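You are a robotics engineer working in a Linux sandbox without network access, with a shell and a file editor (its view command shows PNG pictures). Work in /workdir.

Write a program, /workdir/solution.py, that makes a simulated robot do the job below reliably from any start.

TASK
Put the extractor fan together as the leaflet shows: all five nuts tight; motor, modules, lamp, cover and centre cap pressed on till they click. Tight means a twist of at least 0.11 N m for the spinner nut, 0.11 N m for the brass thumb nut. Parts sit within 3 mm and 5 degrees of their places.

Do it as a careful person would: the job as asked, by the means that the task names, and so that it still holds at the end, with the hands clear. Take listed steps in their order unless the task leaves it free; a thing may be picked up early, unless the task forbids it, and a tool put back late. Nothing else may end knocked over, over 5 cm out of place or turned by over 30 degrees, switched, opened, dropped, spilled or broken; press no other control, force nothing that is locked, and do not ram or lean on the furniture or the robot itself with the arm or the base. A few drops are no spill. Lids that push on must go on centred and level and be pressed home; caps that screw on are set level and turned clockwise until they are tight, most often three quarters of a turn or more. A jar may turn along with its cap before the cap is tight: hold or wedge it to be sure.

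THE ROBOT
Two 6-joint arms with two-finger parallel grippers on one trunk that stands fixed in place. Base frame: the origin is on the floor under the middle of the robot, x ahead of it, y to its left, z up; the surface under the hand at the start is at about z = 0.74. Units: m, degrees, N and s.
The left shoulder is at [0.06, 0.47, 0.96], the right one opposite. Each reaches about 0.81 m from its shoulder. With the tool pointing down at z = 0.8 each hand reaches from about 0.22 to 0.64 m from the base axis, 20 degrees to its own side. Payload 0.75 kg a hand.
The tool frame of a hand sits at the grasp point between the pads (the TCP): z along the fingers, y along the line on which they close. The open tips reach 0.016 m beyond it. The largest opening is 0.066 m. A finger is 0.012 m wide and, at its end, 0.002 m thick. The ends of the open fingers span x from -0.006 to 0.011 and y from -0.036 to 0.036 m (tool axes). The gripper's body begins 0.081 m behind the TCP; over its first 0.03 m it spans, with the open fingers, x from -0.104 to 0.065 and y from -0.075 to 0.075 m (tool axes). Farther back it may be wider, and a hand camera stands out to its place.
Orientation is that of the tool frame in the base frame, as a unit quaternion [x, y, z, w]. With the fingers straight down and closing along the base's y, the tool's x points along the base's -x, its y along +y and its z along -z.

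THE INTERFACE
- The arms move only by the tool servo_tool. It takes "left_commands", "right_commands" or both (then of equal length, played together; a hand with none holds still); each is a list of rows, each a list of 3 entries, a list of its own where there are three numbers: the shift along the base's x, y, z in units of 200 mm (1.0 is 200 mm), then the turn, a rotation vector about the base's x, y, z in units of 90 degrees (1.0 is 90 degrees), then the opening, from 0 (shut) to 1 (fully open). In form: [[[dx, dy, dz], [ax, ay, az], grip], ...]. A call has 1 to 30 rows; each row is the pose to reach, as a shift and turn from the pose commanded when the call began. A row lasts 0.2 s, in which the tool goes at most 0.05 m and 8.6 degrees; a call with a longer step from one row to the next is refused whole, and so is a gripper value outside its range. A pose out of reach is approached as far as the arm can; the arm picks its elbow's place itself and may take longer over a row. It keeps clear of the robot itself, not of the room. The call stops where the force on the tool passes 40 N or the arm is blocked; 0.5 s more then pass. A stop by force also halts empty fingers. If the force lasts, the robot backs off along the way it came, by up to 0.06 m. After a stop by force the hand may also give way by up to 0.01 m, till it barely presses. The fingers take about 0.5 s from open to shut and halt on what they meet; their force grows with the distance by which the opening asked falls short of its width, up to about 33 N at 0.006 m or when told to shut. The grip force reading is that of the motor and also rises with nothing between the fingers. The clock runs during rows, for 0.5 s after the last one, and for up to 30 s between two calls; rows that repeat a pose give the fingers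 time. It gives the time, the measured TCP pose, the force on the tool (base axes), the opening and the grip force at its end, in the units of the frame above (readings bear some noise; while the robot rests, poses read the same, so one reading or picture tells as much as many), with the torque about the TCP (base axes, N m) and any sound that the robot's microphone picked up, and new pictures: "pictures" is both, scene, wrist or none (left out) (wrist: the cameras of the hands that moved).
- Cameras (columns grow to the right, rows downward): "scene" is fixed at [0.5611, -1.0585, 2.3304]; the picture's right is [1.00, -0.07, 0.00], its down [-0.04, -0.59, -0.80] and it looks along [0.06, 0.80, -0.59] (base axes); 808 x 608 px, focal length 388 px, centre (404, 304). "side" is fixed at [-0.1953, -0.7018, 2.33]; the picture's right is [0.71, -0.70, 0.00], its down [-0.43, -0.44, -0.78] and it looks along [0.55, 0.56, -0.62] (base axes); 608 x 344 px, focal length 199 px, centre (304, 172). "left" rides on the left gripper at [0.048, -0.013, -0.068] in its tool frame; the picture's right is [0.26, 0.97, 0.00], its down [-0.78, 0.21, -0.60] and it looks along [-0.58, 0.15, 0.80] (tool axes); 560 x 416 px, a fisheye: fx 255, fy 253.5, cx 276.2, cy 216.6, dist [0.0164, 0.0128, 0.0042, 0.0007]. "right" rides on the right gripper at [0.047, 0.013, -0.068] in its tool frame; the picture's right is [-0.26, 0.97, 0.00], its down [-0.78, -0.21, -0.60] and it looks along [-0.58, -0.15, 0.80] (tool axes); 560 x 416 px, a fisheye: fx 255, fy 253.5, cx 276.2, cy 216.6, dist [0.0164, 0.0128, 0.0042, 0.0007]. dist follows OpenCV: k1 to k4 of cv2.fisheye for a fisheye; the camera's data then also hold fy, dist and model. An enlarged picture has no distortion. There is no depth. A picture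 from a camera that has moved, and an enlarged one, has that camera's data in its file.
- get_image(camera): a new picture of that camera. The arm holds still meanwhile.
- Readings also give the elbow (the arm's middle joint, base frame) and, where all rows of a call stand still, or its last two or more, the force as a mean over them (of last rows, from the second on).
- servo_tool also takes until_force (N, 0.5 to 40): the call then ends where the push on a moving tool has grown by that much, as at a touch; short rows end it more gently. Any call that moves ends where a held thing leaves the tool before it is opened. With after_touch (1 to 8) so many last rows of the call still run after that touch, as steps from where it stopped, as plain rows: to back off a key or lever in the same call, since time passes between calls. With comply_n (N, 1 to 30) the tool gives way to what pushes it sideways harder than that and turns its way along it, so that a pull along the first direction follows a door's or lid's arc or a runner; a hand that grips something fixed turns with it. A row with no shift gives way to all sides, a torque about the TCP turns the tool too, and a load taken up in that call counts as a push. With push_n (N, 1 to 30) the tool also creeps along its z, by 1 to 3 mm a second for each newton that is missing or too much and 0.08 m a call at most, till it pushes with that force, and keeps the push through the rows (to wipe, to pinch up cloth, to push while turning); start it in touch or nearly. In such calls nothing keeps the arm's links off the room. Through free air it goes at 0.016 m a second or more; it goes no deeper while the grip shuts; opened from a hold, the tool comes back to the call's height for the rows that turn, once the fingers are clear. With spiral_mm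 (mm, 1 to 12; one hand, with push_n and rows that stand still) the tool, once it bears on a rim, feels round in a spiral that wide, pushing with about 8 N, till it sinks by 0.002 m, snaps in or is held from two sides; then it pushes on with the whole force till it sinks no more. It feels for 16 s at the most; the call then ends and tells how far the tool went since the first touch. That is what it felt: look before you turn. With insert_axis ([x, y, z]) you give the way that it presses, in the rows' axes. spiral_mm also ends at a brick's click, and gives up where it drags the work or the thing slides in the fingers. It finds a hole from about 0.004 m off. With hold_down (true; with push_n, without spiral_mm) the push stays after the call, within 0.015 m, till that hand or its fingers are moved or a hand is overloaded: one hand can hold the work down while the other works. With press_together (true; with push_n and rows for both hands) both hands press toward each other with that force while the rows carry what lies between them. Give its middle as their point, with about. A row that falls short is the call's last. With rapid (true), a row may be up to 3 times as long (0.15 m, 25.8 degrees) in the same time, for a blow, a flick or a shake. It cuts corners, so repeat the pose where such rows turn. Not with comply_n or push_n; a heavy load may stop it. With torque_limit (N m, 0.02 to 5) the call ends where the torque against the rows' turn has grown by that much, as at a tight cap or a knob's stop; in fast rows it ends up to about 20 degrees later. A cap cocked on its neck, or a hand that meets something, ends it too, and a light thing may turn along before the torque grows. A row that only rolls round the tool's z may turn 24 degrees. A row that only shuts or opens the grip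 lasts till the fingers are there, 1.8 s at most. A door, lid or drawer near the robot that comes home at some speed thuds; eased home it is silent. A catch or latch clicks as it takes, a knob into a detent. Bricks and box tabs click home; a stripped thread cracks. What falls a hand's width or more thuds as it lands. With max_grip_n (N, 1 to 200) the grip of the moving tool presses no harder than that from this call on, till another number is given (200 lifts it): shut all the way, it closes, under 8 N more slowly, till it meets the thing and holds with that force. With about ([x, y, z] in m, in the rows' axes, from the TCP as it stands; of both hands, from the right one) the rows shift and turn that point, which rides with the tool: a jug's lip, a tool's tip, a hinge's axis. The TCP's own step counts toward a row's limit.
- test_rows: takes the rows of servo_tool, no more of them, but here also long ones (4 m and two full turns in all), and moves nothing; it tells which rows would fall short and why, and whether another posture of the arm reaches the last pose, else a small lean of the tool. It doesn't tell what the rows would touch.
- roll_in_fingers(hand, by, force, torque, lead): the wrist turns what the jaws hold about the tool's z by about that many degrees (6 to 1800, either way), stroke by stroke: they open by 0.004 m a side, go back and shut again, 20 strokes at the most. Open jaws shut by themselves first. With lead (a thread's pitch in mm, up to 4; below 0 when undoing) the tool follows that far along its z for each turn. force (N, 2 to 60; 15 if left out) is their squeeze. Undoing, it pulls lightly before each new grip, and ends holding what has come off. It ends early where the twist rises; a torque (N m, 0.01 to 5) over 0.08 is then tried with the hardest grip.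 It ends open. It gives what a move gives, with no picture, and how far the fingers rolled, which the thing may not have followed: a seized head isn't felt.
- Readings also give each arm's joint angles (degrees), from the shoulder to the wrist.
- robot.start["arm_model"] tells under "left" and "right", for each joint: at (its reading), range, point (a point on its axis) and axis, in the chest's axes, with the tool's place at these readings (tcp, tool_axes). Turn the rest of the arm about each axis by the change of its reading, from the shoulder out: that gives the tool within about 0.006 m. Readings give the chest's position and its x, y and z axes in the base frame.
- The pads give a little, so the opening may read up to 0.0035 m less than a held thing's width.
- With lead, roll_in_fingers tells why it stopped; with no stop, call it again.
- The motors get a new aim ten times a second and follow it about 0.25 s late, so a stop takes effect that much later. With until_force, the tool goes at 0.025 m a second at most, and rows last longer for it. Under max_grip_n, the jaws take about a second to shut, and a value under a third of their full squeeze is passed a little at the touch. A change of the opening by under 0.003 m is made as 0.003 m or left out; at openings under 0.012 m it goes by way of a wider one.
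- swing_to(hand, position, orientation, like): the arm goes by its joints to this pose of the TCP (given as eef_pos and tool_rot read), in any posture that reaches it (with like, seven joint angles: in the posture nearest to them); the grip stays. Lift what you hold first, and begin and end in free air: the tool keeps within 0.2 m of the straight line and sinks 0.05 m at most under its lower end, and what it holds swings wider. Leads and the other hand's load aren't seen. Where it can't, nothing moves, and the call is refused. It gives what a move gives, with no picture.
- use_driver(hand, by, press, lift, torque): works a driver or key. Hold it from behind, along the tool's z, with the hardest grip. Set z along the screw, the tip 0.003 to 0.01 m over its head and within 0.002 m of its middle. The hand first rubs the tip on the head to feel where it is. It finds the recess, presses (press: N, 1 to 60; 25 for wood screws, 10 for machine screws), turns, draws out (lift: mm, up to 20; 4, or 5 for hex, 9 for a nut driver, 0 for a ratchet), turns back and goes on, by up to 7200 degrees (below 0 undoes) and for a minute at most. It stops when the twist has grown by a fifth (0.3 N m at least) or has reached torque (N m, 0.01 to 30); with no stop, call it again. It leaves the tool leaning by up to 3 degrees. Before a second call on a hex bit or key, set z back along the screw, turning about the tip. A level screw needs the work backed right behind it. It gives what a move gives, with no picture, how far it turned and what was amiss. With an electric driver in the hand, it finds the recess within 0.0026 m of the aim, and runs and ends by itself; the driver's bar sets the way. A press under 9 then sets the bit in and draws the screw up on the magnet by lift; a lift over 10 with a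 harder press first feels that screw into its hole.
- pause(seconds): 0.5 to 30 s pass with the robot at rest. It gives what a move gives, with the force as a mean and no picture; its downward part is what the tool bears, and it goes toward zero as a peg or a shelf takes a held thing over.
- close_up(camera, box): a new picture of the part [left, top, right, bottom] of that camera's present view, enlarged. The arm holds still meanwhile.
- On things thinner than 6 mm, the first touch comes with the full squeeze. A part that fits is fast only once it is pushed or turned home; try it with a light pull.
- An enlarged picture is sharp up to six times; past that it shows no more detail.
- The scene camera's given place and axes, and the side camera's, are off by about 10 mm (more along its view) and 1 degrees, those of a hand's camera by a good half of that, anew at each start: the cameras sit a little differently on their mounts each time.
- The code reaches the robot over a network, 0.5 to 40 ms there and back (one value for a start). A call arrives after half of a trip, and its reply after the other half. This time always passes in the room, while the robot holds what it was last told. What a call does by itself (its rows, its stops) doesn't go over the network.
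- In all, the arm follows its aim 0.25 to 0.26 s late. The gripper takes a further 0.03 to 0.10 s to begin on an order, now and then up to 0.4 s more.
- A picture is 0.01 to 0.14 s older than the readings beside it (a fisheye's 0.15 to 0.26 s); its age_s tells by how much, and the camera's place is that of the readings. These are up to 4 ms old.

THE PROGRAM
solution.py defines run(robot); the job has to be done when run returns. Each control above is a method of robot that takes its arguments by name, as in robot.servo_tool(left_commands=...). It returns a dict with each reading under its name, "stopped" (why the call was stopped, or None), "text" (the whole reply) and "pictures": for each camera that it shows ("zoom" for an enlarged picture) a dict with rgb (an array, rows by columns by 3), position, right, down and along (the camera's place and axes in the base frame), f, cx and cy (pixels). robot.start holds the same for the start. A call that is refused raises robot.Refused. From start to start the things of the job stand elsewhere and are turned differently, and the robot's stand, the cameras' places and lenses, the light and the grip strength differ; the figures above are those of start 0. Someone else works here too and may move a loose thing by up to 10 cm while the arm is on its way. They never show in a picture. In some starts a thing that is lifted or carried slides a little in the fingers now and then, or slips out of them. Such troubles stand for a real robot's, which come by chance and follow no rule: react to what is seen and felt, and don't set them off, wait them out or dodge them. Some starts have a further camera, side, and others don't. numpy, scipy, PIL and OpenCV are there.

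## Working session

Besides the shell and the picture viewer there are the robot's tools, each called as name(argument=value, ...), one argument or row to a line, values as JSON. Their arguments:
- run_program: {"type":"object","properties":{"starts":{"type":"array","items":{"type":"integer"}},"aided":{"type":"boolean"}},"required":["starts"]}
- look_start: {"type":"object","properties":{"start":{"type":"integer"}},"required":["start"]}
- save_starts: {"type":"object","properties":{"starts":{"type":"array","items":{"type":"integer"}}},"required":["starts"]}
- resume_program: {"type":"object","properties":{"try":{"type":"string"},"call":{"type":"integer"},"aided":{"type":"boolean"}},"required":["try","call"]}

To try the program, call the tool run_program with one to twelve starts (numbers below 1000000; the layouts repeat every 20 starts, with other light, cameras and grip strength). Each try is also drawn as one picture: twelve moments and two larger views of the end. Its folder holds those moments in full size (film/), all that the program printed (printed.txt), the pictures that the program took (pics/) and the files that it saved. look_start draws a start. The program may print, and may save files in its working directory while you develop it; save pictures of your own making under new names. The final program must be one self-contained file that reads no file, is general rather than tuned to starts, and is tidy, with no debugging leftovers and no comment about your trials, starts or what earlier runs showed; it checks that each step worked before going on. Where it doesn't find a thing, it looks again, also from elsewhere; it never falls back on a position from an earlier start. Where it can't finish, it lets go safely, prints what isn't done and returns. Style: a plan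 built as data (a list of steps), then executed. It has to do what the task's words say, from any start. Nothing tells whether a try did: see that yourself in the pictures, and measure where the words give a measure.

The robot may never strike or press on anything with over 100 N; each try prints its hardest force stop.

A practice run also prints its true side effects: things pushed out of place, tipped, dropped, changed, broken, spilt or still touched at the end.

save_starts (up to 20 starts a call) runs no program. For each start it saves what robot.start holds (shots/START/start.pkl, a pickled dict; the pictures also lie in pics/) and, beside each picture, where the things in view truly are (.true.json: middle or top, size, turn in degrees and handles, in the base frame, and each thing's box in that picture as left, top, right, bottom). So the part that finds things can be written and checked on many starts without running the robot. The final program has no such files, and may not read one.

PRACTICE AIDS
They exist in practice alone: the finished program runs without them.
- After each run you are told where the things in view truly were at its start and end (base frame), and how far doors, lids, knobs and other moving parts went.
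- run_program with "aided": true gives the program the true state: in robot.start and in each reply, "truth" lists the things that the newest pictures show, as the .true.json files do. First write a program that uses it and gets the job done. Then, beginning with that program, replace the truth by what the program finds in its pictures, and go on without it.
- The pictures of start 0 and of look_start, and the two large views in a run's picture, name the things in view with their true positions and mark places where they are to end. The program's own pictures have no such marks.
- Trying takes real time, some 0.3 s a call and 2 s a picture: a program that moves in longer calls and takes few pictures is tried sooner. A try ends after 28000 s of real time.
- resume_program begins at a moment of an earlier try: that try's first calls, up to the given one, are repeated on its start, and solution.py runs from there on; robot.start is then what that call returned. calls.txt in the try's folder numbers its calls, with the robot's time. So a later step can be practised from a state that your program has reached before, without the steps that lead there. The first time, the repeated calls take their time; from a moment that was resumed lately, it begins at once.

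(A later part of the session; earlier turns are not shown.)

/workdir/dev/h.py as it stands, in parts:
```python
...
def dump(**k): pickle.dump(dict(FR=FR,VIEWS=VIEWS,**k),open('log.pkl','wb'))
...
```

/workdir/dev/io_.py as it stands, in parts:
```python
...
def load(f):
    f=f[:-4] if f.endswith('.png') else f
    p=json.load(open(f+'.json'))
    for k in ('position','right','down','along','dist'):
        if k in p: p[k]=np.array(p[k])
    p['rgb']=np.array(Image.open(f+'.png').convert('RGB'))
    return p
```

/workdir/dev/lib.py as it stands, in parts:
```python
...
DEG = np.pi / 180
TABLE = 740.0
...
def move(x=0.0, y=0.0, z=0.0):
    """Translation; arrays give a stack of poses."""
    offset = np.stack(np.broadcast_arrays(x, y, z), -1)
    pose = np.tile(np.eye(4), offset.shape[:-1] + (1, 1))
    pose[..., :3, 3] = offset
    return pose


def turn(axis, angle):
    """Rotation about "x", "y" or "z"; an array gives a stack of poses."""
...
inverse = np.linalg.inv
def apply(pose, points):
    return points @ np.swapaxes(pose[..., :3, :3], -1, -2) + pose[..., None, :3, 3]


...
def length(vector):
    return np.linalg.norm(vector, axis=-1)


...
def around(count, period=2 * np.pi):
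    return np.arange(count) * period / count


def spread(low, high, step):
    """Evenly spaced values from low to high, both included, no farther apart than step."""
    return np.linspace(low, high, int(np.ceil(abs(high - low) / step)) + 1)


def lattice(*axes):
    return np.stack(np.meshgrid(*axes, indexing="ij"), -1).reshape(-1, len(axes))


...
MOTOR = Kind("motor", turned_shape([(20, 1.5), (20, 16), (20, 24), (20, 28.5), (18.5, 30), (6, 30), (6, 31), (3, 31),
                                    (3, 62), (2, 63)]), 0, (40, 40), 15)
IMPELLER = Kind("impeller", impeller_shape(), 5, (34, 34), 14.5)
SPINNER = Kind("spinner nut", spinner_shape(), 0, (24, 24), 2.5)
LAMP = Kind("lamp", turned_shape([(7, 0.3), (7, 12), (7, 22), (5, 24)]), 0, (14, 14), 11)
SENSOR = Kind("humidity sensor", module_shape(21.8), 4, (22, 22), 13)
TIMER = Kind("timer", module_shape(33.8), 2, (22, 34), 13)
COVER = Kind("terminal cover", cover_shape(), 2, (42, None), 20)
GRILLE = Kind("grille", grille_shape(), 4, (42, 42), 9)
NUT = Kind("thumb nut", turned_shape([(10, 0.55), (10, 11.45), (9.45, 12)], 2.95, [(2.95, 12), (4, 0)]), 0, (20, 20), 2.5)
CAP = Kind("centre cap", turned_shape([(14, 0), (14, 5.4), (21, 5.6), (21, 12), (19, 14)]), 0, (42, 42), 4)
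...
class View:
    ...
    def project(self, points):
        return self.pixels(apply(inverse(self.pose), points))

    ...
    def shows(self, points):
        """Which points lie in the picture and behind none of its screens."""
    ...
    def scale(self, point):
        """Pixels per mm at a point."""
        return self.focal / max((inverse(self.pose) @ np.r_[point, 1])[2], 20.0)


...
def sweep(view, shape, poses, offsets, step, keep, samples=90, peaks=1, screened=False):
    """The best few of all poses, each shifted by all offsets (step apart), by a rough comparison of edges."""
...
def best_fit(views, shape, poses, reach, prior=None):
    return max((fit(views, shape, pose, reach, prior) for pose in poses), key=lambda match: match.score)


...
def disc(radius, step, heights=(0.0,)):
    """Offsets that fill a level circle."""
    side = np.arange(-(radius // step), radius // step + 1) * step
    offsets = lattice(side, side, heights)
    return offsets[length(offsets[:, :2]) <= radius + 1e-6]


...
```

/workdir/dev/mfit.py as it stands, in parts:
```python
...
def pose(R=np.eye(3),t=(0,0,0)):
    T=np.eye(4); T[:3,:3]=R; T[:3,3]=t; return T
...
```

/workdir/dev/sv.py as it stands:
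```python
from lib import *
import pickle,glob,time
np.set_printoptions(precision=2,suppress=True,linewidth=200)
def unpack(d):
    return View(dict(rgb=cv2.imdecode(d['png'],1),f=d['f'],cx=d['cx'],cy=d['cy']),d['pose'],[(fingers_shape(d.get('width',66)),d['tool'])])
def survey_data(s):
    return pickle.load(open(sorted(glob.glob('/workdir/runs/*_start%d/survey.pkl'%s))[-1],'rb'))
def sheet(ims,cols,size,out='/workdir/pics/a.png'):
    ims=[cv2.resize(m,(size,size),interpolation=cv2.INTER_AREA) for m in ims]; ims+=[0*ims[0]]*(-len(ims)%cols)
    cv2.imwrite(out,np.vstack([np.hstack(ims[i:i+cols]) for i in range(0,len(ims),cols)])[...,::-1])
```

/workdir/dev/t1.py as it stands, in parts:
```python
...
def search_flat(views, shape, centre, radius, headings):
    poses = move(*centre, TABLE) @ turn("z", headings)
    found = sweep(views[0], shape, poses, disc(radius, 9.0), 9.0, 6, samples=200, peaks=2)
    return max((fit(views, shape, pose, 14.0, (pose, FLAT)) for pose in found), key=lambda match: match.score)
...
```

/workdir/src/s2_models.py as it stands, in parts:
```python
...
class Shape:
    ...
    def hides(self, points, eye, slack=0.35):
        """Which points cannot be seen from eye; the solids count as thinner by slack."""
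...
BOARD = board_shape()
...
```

View /workdir/start0/pics/000_scene.png

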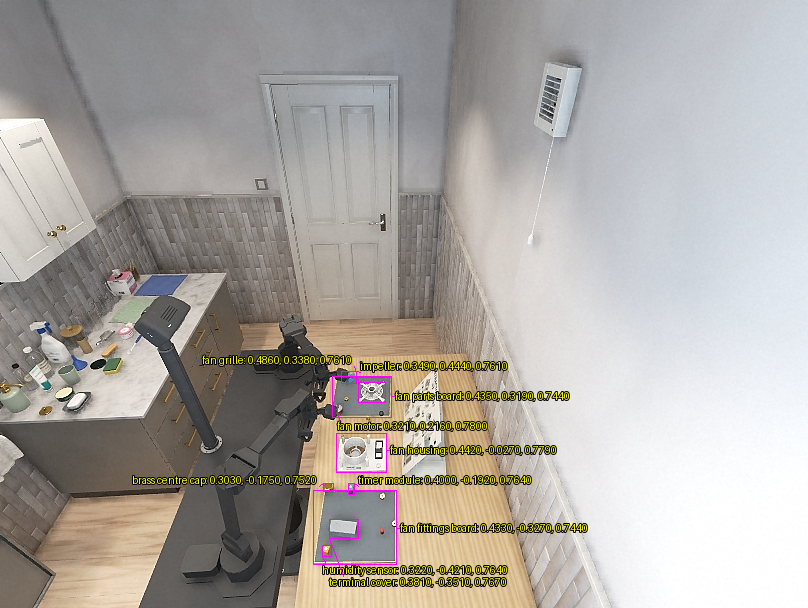

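```bash
cd /workdir; ls shots/0/pics; python3 - <<'E'
import json,glob
for s in range(20):
    T={}
    for f in glob.glob('shots/%d/pics/*.true.json'%s):
        d=json.load(open(f))
        d=d if isinstance(d,list) else d.get('things',d)
        for t in d: T[(t['name'],tuple(t['centre']))]=t
    if s==0: print(list(T.values())[0])
    print(s,' '.join('%s(%d,%d,%d|%s%s)'%(t['name'].split()[-1][:4],*[1000*c for c in t['centre']][:2],1000*t['centre'][2]-740,round(t['yaw']) if t['name'] in('fan housing',) or 'board' in t['name'] else '','t%d'%t['tilt'] if t.get('tilt') else '') for t in sorted(T.values(),key=lambda t:t['name'])))
E
```

```text
000_left.json
000_left.png
000_left.true.json
000_right.json
000_right.png
000_right.true.json
000_scene.json
000_scene.png
000_scene.true.json
000_side.json
000_side.png
000_side.true.json
{'name': 'fan housing', 'centre': [0.442, -0.027, 0.779], 'size': [0.216, 0.16, 0.079], 'yaw': -2.0, 'tilt': 0, 'foot_top_z': [0.74, 0.819], 'box': [147, 103, 256, 236]}
0 cap(303,-175,12|t23) nut(354,291,15|) nut(468,169,10|t90) nut(531,-230,15|) nut(577,-340,15|) boar(433,-327,4|-93) gril(486,338,21|) hous(442,-27,39|-2) moto(321,216,40|) boar(435,319,4|-93) sens(322,-421,24|) impe(349,444,21|) lamp(528,-367,21|) nut(534,189,18|) cove(381,-351,27|) modu(400,-192,24|)
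1 cap(372,-314,16|) nut(557,126,10|t33) nut(311,147,15|) nut(465,-520,15|) nut(293,-474,15|) boar(422,-414,4|-86) gril(547,340,21|) hous(419,-113,39|32) moto(291,211,40|) boar(398,258,4|-90) sens(470,-445,24|) impe(465,184,21|) lamp(477,-359,21|) nut(390,379,18|) cove(543,-404,27|) modu(367,-504,24|)
2 cap(552,-94,12|t21) nut(310,388,15|) nut(515,272,11|t37) nut(307,-335,15|) nut(529,-338,15|) boar(410,-233,4|-94) gril(507,549,21|) hous(386,138,39|-7) moto(302,283,40|) boar(413,414,4|-89) sens(411,-209,24|) impe(347,528,21|) lamp(360,-162,21|) nut(455,283,18|) cove(307,-277,27|) modu(316,-394,11|t90)
3 cap(338,-357,16|) nut(322,450,15|) nut(525,213,15|) nut(554,-379,15|) nut(581,-218,15|) boar(438,-315,4|-86) gril(578,401,21|) hous(438,1,39|-74) moto(338,213,40|) boar(447,324,4|-89) sens(304,-212,24|) impe(442,325,21|) lamp(289,-250,21|) nut(402,452,18|) cove(525,-460,25|t8) modu(468,-283,24|)
4 cap(474,-170,16|) nut(352,442,15|) nut(389,361,15|) nut(329,-172,15|) nut(590,-179,6|) boar(419,-159,4|-87) gril(575,505,20|t7) hous(441,122,39|-15) moto(466,332,40|) boar(413,464,4|-90) sens(286,-291,24|) impe(363,561,21|) lamp(566,-101,21|) nut(276,319,13|t28) cove(509,-307,24|t10) modu(346,-305,22|t29)
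5 cap(316,-427,16|) nut(324,448,15|) nut(416,184,15|) nut(429,-207,15|) nut(531,-291,15|) boar(417,-329,4|-92) gril(556,401,21|) hous(432,-11,39|-93) moto(306,229,40|) boar(416,317,4|-97) sens(492,-199,24|) impe(338,331,21|) lamp(373,-413,21|) nut(422,291,18|) cove(427,-447,27|) modu(529,-403,24|)
6 cap(400,-330,16|) nut(410,242,15|) nut(374,250,15|) nut(366,-386,15|) nut(389,-277,15|) boar(418,-327,4|-90) gril(497,341,21|) hous(441,-7,39|-56) moto(305,214,40|) boar(424,304,4|-97) sens(365,-491,11|t90) impe(351,366,21|) lamp(434,-174,12|) nut(480,448,9|) cove(513,-357,27|) modu(335,-288,24|)
7 cap(561,-198,16|) nut(320,330,15|) nut(425,355,15|) nut(446,-376,15|) nut(456,-464,10|t31) boar(429,-314,4|-98) gril(547,350,21|) hous(412,-15,39|144) moto(310,234,40|) boar(429,337,4|-100) sens(404,-239,24|) impe(353,450,21|) lamp(457,-302,21|) nut(460,238,18|) cove(381,-385,27|) modu(581,-293,24|)
8 cap(591,-229,7|) nut(441,361,15|) nut(545,305,15|) nut(517,-278,15|) nut(553,-122,15|) boar(411,-216,4|-89) gril(483,551,21|t6) hous(464,65,39|26) moto(327,362,40|) boar(421,409,4|-88) sens(360,-278,24|) impe(324,452,21|) lamp(269,-169,21|) nut(585,311,13|t27) cove(396,-368,25|t9) modu(382,-219,24|)
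9 cap(431,-144,16|) nut(492,233,15|) nut(426,335,15|) nut(361,-216,15|) nut(361,-410,10|t35) boar(458,-274,4|-95) gril(618,362,21|) hous(505,37,39|-95) moto(429,208,36|t17) sens(519,-315,24|) impe(427,428,21|) lamp(375,-343,21|) nut(542,205,9|) cove(586,-286,27|) modu(318,-391,24|)
10 cap(374,-235,16|) nut(332,223,15|) nut(422,237,15|) nut(468,-406,15|) nut(431,-391,15|) boar(407,-369,4|-90) gril(547,291,21|) hous(408,-56,39|174) moto(371,147,40|) boar(423,256,4|-94) sens(390,-333,24|) impe(383,359,21|) lamp(514,-436,21|) nut(302,98,9|t180) cove(561,-373,27|t9) modu(328,-527,11|t90)
11 cap(383,-334,16|) nut(380,220,15|) nut(380,463,10|t90) nut(444,-234,15|) nut(341,-272,15|) boar(431,-320,4|-100) gril(535,415,21|) hous(491,-25,39|91) moto(317,161,36|t21) boar(402,313,4|-90) sens(614,-355,11|t90) impe(342,305,21|) lamp(553,-422,21|) nut(469,180,18|) cove(312,-449,25|t8) modu(508,-460,24|)
12 cap(387,-460,12|t25) nut(528,158,15|) nut(391,435,15|) nut(568,-211,15|) nut(383,-208,15|) boar(428,-318,4|-93) gril(573,365,21|) hous(437,-12,39|-113) moto(360,230,40|) boar(426,297,4|-96) sens(531,-255,24|) impe(359,343,21|) lamp(494,-452,21|) nut(311,179,18|) cove(329,-303,27|) modu(484,-198,24|)
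13 cap(535,-436,16|) nut(546,237,15|) nut(467,176,15|) nut(315,-430,15|) nut(386,-289,15|) boar(419,-333,4|-87) gril(548,353,21|) hous(442,-18,39|-104) moto(322,176,40|) boar(438,279,4|-89) sens(551,-202,24|) impe(337,275,21|) lamp(482,-294,21|) nut(408,359,18|) cove(564,-343,27|) modu(304,-348,24|)
14 cap(441,-358,16|) nut(410,183,15|) nut(339,224,15|) nut(325,-432,15|) nut(507,-274,15|) boar(428,-323,4|-90) gril(576,358,20|t5) hous(476,-44,39|87) moto(441,246,40|) boar(424,273,4|-79) sens(390,-212,24|) impe(317,353,21|) lamp(426,-166,7|t90) nut(589,194,18|) cove(587,-364,26|t9) modu(518,-490,11|t90)
15 cap(446,-435,16|) nut(313,325,10|t33) nut(560,195,15|) nut(530,-289,15|) nut(590,-292,6|) boar(421,-418,4|-93) gril(496,309,21|) hous(425,-103,39|97) moto(338,134,40|) boar(433,191,4|-85) sens(481,-357,24|) impe(348,237,21|) lamp(270,-509,21|) nut(486,62,18|) cove(375,-537,27|) modu(290,-471,24|)
16 cap(353,-310,16|) nut(442,207,6|) nut(411,434,15|) nut(415,-346,15|) boar(389,-282,4|-89) gril(530,501,21|t6) hous(399,12,39|-5) leaf(689,111,133|) moto(467,314,40|) boar(383,397,4|-88) sens(479,-121,11|t90) impe(325,331,21|) lamp(535,-227,21|) nut(533,272,18|) cove(321,-412,27|) modu(490,-292,24|)
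17 cap(360,-141,16|) nut(387,356,15|) nut(482,341,15|) nut(473,-278,15|) nut(416,-76,10|t35) boar(373,-222,4|-88) gril(499,464,21|) hous(413,119,39|-101) moto(274,333,40|) boar(362,423,4|-93) sens(327,-208,24|) impe(326,523,21|) lamp(502,-148,21|) nut(343,320,18|) cove(408,-355,27|) modu(292,-108,24|)
18 cap(353,-410,16|) nut(329,259,15|) nut(365,431,15|) nut(593,-188,10|t90) nut(401,-281,15|) boar(425,-290,4|-91) gril(506,419,21|) hous(427,21,39|159) moto(561,210,36|t28) boar(424,360,4|-90) sens(353,-309,24|) impe(419,207,18|t11) lamp(467,-418,21|) nut(299,491,18|) cove(504,-294,27|) modu(387,-185,24|)
19 cap(355,-334,16|) nut(302,359,15|) nut(534,246,15|) nut(300,-343,15|) nut(566,-248,15|) boar(427,-357,4|-96) gril(532,427,21|) hous(418,13,39|-166) moto(553,157,35|t17) boar(424,330,4|-97) sens(475,-353,24|) impe(345,450,21|) lamp(303,-458,21|) nut(327,270,18|) cove(539,-440,27|) modu(441,-235,24|)
```

```bash
cd /workdir/dev; rm -f ../pics/a.png; python3 - <<'E'
from sv import *
D=survey_data(10)
print([(d['tag'],d.get('arm'),unpack(d).rgb.shape,round(d['f'])) for d in D['V']])
sheet([unpack(d).rgb for d in D['V'] if d['tag']!='housing'][:12],4,400)
for t in D['T']: print(t['name'],t['centre'],t['yaw'],t.get('tilt'),t['size'])
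E
```

```text
[('housing', 'left', (560, 560, 3), 324), ('leaflet', None, (560, 560, 3), 287), ('board', 'left', (560, 560, 3), 279), ('near', 'left', (560, 560, 3), 416), ('near', 'left', (560, 560, 3), 410), ('near', 'left', (560, 560, 3), 412), ('near', 'left', (560, 560, 3), 415), ('housing', 'right', (560, 560, 3), 337), ('board', 'right', (560, 560, 3), 280), ('near', 'right', (560, 560, 3), 417), ('near', 'right', (560, 560, 3), 403), ('near', 'right', (560, 560, 3), 410), ('near', 'right', (560, 560, 3), 411)]
fan housing [0.408, -0.056, 0.779] 174.0 0 [0.216, 0.16, 0.079]
impeller [0.383, 0.359, 0.761] -58.0 0 [0.085, 0.089, 0.024]
fan grille [0.547, 0.291, 0.761] -77.0 0 [0.134, 0.134, 0.024]
fan motor [0.371, 0.147, 0.78] -87.0 0 [0.04, 0.04, 0.063]
spinner nut [0.302, 0.098, 0.749] -97.0 180 [0.024, 0.024, 0.018]
timer module [0.328, -0.527, 0.751] -55.0 90 [0.022, 0.034, 0.03]
humidity sensor [0.39, -0.333, 0.764] 90.0 0 [0.022, 0.022, 0.03]
pilot lamp [0.514, -0.436, 0.761] 94.0 0 [0.014, 0.014, 0.024]
terminal cover [0.561, -0.373, 0.767] 105.0 9 [0.042, 0.099, 0.036]
brass thumb nut [0.332, 0.223, 0.755] -20.0 0 [0.02, 0.019, 0.012]
brass thumb nut [0.422, 0.237, 0.755] 131.0 0 [0.02, 0.019, 0.012]
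brass thumb nut [0.468, -0.406, 0.755] -10.0 0 [0.02, 0.019, 0.012]
brass thumb nut [0.431, -0.391, 0.755] -89.0 0 [0.02, 0.019, 0.012]
brass centre cap [0.374, -0.235, 0.756] 146.0 0 [0.042, 0.042, 0.014]
fan parts board [0.423, 0.256, 0.744] -94.0 0 [0.27, 0.3, 0.009]
fan fittings board [0.407, -0.369, 0.744] -90.0 0 [0.27, 0.3, 0.009]
```

View /workdir/pics/a.png

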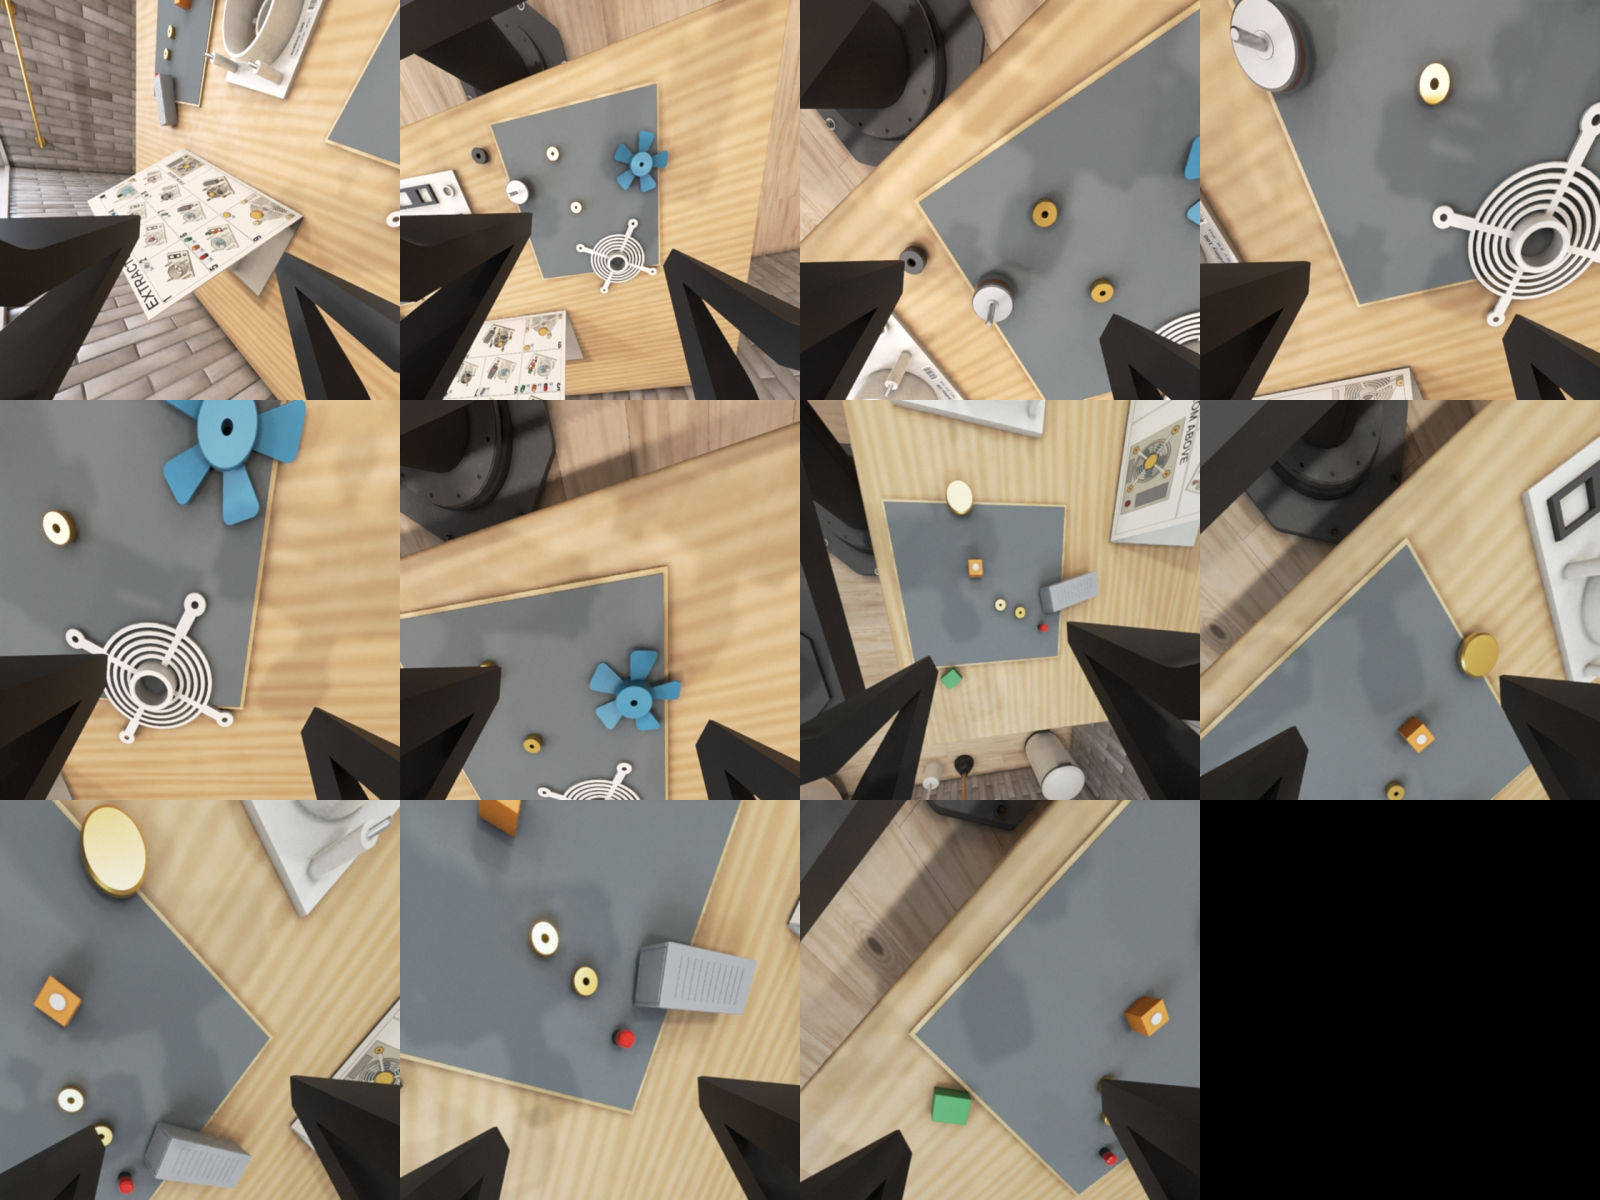

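```bash
cd /workdir/dev; cat >> sv.py <<'E'
NAMES={'fan motor':MOTOR,'impeller':IMPELLER,'spinner nut':SPINNER,'pilot lamp':LAMP,'humidity sensor':SENSOR,'timer module':TIMER,'terminal cover':COVER,'fan grille':GRILLE,'brass thumb nut':NUT,'brass centre cap':CAP}
STARTS=[0,1,2,4,6,9,10,11,14,15,16,18]
def true_parts(D):
    """truth in the arms' frame"""
    H=D['S']['right'][1]; t=[t for t in D['T'] if t['name']=='fan housing'][-1]
    F=H@inverse(move(t['centre'][0]*1000,t['centre'][1]*1000,TABLE)@turn('z',t['yaw']*DEG))
    return [(NAMES[t['name']],apply(F,np.array([t['centre']])*1000)[0],t.get('tilt',0)) for t in D['T'] if t['name'] in NAMES]
E
rm -f ../pics/a.png; python3 - <<'E'
from sv import *
rows={}
for s in STARTS:
    D=survey_data(s); P=true_parts(D); print(s,len(P),end='; ')
    V=[unpack(d) for d in D['V'] if d['tag']=='near']
    for k,c,t in P:
        n=0
        for v in V:
            if v.shows(c[None])[0] and v.scale(c)>1.0:
                u=v.project(c[None])[0]; r=(k.radius+14)*v.scale(c)
                if min(*u,*(560-u))<r*.6: continue
                M=np.array([[40/r,0,40-40*u[0]/r],[0,40/r,40-40*u[1]/r]]); rows.setdefault(k.name,[]).append((abs(c[2]-749-k.height/2)>2.5,s,cv2.warpAffine(v.rgb,M,(80,80))))
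ims=[]
import random
for k,L in rows.items():
    random.seed(1); random.shuffle(L); L.sort(key=lambda e:-int(e[0])); n=60 if 'thumb' in k else 20
    odd=[e for e in L if e[0]][:n*2//3]; L=odd+[e for e in L if not e[0]][:n-len(odd)]
    for e in L: cv2.putText(e[2],str(e[1]),(2,10),0,.35,(255,0,255))
    ims+=[e[2] for e in L]+[np.zeros((80,80,3),np.uint8)]*(n-len(L))
sheet(ims,20,80)
E
```

```text
0 13; 1 13; 2 13; 4 13; 6 13; 9 13; 10 13; 11 13; 14 13; 15 13; 16 13; 18 13; 
```

View /workdir/pics/a.png

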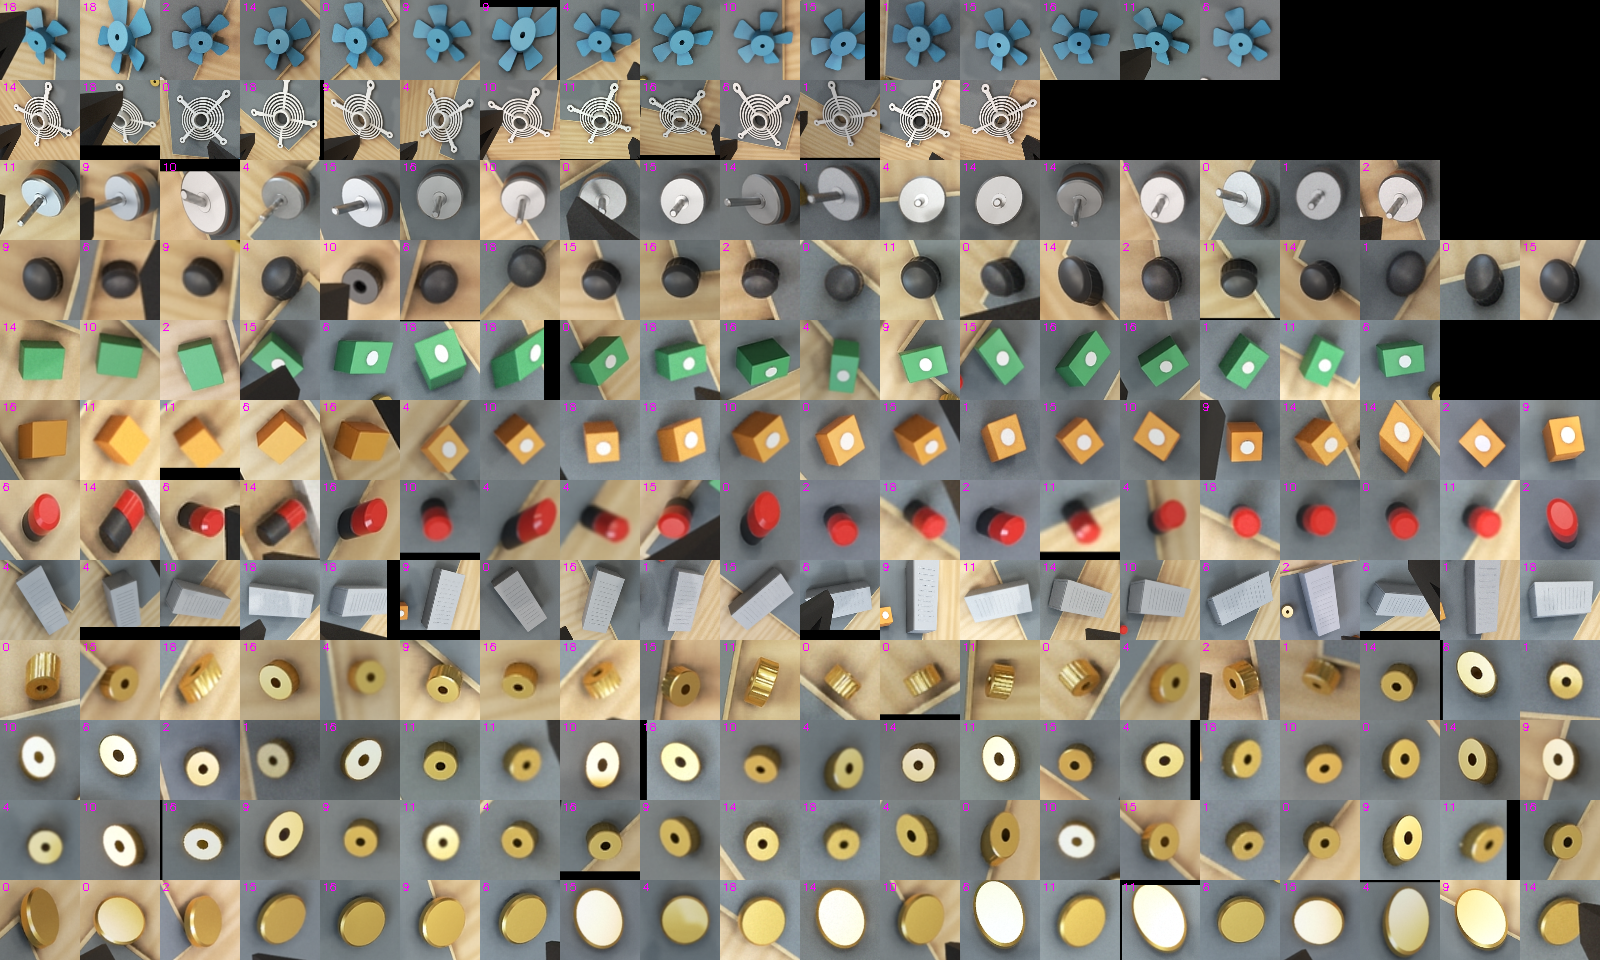

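```bash
cd /workdir/dev; cat > t3.py <<'E'
from t1 import *
def feat(rgb):
    l=np.log(rgb.astype(float)+6); return np.stack([l[...,0]-l[...,1],l[...,2]-l[...,1],l.mean(-1)],-1)
def board_of(D,arm):
    d=[d for d in D['V'] if d['tag']=='board' and d['arm']==arm][0]; v=unpack(d); H=D['S'][arm][1]
    return v,search_flat([v],BOARD,(420,H[1,3]+330*(1 if arm=='left' else -1)),140,around(45,np.pi)).pose
def at(v,P):
    P=P[v.shows(P)]; u=np.rint(v.project(P)).astype(int); return feat(v.rgb[u[:,1],u[:,0]])
if __name__=='__main__':
  S={}; B={}
  for s in STARTS:
    D=survey_data(s); P=true_parts(D)
    for arm in('left','right'):
        if not [d for d in D['V'] if d['tag']=='board' and d['arm']==arm]: continue
        v,b=board_of(D,arm); B[s,arm]=b; ref=np.median(at(v,apply(b,lattice(spread(-120,120,8),spread(-135,135,8),[9]))),0); out=[]
        for d in D['V']:
            if d['tag']!='near' or d['arm']!=arm: continue
            v=unpack(d); G=lattice(spread(-200,200,6),spread(-220,220,6),[9]); W=apply(b,G); free=np.min([length(W[:,:2]-c[:2])-k.radius-18 for k,c,t in P],0)>0
            m=(abs(G[:,0])<125)&(abs(G[:,1])<140); f=at(v,W[m&free])-ref; S.setdefault('mat',[]).append(f); out.append(np.median(f[:,2]).round(2))
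            w=((abs(G[:,0])>145)|(abs(G[:,1])>160))&(W[:,0]>b[0,3]-150)&(W[:,0]<590)&(length(W[:,:2]-D['S'][arm][1][:2,3])>180); S.setdefault('wood',[]).append(at(v,W[w&free]-[0,0,9])-ref)
            for k,c,t in P:
                if t or not v.shows(c[None])[0] or v.scale(c)<1.1: continue
                z=TABLE+9*(c[2]>TABLE+4+k.height/2); pose=move(c[0],c[1],z)
                m=best_fit([v],k.shape,sweep(v,k.shape,pose@turn('z',around(12,2*np.pi/k.symmetry) if k.symmetry else [0]),disc(10,1.5),1.5,3),2.,(pose,[30,30,2,.02,.02,9]))
                if m.score<.4: continue
                pts=k.shape.skin; eye=(inverse(m.pose)@v.pose)[:3,3]; pts=pts[~k.shape.hides(pts,eye)]; pts=pts[::max(1,len(pts)//300)]
                g=np.zeros(len(pts),int)
                if k is LAMP: g=(pts[:,2]>12)*1
                if k in(SENSOR,TIMER): g=(pts[:,2]>28.5)*1
                if k is MOTOR: g=((pts[:,2]>16)&(pts[:,2]<24))*1+2*(pts[:,2]>29)
                pts=(pts-[0,0,k.height/2])*[.85,.85,1]+[0,0,k.height/2]
                for i in set(g): S.setdefault(k.name+str(i),[]).append(at(v,apply(m.pose,pts[g==i]))-ref)
        print(s,arm,ref,*out)
  S={k:np.concatenate(v) for k,v in S.items()}; pickle.dump((S,B),open('col.pkl','wb'))
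  for k,f in S.items(): print('%-18s'%k,len(f),np.percentile(f,10,0),np.percentile(f,50,0),np.percentile(f,90,0))
E
time python3 t3.py; python3 -c "import matplotlib; print(matplotlib.__version__)"
```

```text
0 left [-0.06  0.01  4.83] 0.06 0.02 0.05 0.04 0.1 0.08
0 right [-0.05  0.02  4.87] -0.06 0.0 -0.05 0.03 0.0 0.12
1 left [-0.05  0.04  4.7 ] -0.05 0.04 -0.05 -0.05
1 right [-0.05  0.04  5.02] -0.04 -0.07 -0.06 0.0
2 left [-0.01  0.    4.84] 0.04 -0.03 0.04 0.02
2 right [-0.05  0.08  5.  ] -0.06 -0.05 -0.03 0.01
4 left [-0.05  0.01  4.83] nan nan 0.08 0.03 -0.03 0.06
4 right [-0.08  0.04  4.88] -0.09 0.03 -0.04 -0.03 nan nan
6 left [-0.01  0.01  4.88] 0.02 0.04 0.02 0.02
6 right [-0.08  0.05  5.  ] -0.03 -0.03 -0.05 0.01
9 left [-0.04  0.    4.87] 0.05 -0.02 -0.02 0.01
9 right [-0.07  0.03  5.01] 0.02 -0.03 0.07 0.05
10 left [-0.01 -0.01  4.98] 0.01 -0.04 -0.09 -0.05
10 right [-0.06  0.02  4.9 ] 0.0 -0.09 -0.01 -0.01
11 left [-0.07 -0.01  4.91] -0.03 -0.02 -0.02 -0.07
11 right [-0.07  0.03  5.08] -0.05 -0.09 0.01 0.0
14 left [-0.03  0.    4.8 ] 0.01 -0.04 0.06 -0.01
14 right [-0.05  0.01  4.98] -0.05 -0.04 -0.04 0.02
15 left [-0.04  0.02  4.92] -0.04 -0.02 0.0 -0.0
15 right [-0.06  0.05  4.98] -0.03 -0.1 -0.06 -0.02
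16 left [-0.06  0.01  4.75] 0.06 -0.08 -0.05 0.02
16 right [-0.07  0.02  4.75] 0.03 0.01 0.08 0.14
18 left [-0.06  0.    4.9 ] -0.01 0.05 0.03 -0.0
18 right [-0.07  0.04  5.02] -0.02 0.02 0.03 0.03
mat                70160 [-0.01 -0.01 -0.09] [-0.    0.   -0.01] [0.01 0.02 0.06]
wood               25469 [ 0.14 -0.3   0.22] [ 0.16 -0.25  0.32] [ 0.19 -0.2   0.42]
spinner nut0       5658 [ 0.01 -0.08 -1.05] [ 0.06 -0.01 -0.61] [ 0.12  0.03 -0.21]
motor0             2318 [ 0.02 -0.21 -0.83] [ 0.05 -0.02  0.07] [0.34 0.   0.59]
motor1             871 [ 0.02 -0.24 -0.82] [ 0.05 -0.02 -0.2 ] [0.37 0.   0.59]
motor2             2714 [ 0.03 -0.04 -0.04] [ 0.05 -0.01  0.44] [0.06 0.   0.61]
impeller0          6158 [-0.58  0.13 -0.51] [-0.47  0.17 -0.  ] [-0.34  0.21  0.19]
grille0            5179 [ 0.03 -0.08 -0.64] [ 0.05 -0.03  0.47] [ 0.08 -0.01  0.6 ]
thumb nut0         47116 [ 0.07 -0.8  -0.88] [ 0.19 -0.54  0.1 ] [ 0.29 -0.11  0.56]
timer0             5036 [-0.63 -0.49 -0.84] [-0.5 -0.4 -0.1] [-0.3  -0.34  0.06]
timer1             411 [ 0.02 -0.07  0.47] [ 0.06 -0.04  0.52] [ 0.07 -0.03  0.62]
terminal cover0    4420 [ 0.02 -0.03 -0.46] [ 0.04 -0.01  0.29] [0.05 0.01 0.39]
lamp0              4683 [-0.01 -0.28 -1.3 ] [ 0.45 -0.02 -0.81] [ 1.04  0.04 -0.41]
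lamp1              8317 [ 0.84 -0.25 -0.77] [ 1.2  -0.13 -0.4 ] [ 1.35 -0.04 -0.18]
humidity sensor0   5976 [ 0.29 -0.83 -0.68] [ 0.36 -0.67  0.05] [ 0.57 -0.53  0.2 ]
humidity sensor1   618 [ 0.05 -0.08  0.47] [ 0.07 -0.05  0.52] [ 0.1  -0.03  0.55]
centre cap0        9970 [ 0.06 -0.68 -0.02] [ 0.17 -0.57  0.23] [ 0.23 -0.07  0.56]
numpy/_core/fromnumeric.py:3860: RuntimeWarning: Mean of empty slice.
  return _methods._mean(a, axis=axis, dtype=dtype,
numpy/_core/_methods.py:144: RuntimeWarning: invalid value encountered in scalar divide
  ret = ret.dtype.type(ret / rcount)

real	0m15.409s
user	0m18.634s
sys	0m0.342s
Traceback (most recent call last):
  File "<string>", line 1, in <module>
    import matplotlib; print(matplotlib.__version__)
    ^^^^^^^^^^^^^^^^^
ModuleNotFoundError: No module named 'matplotlib'
```

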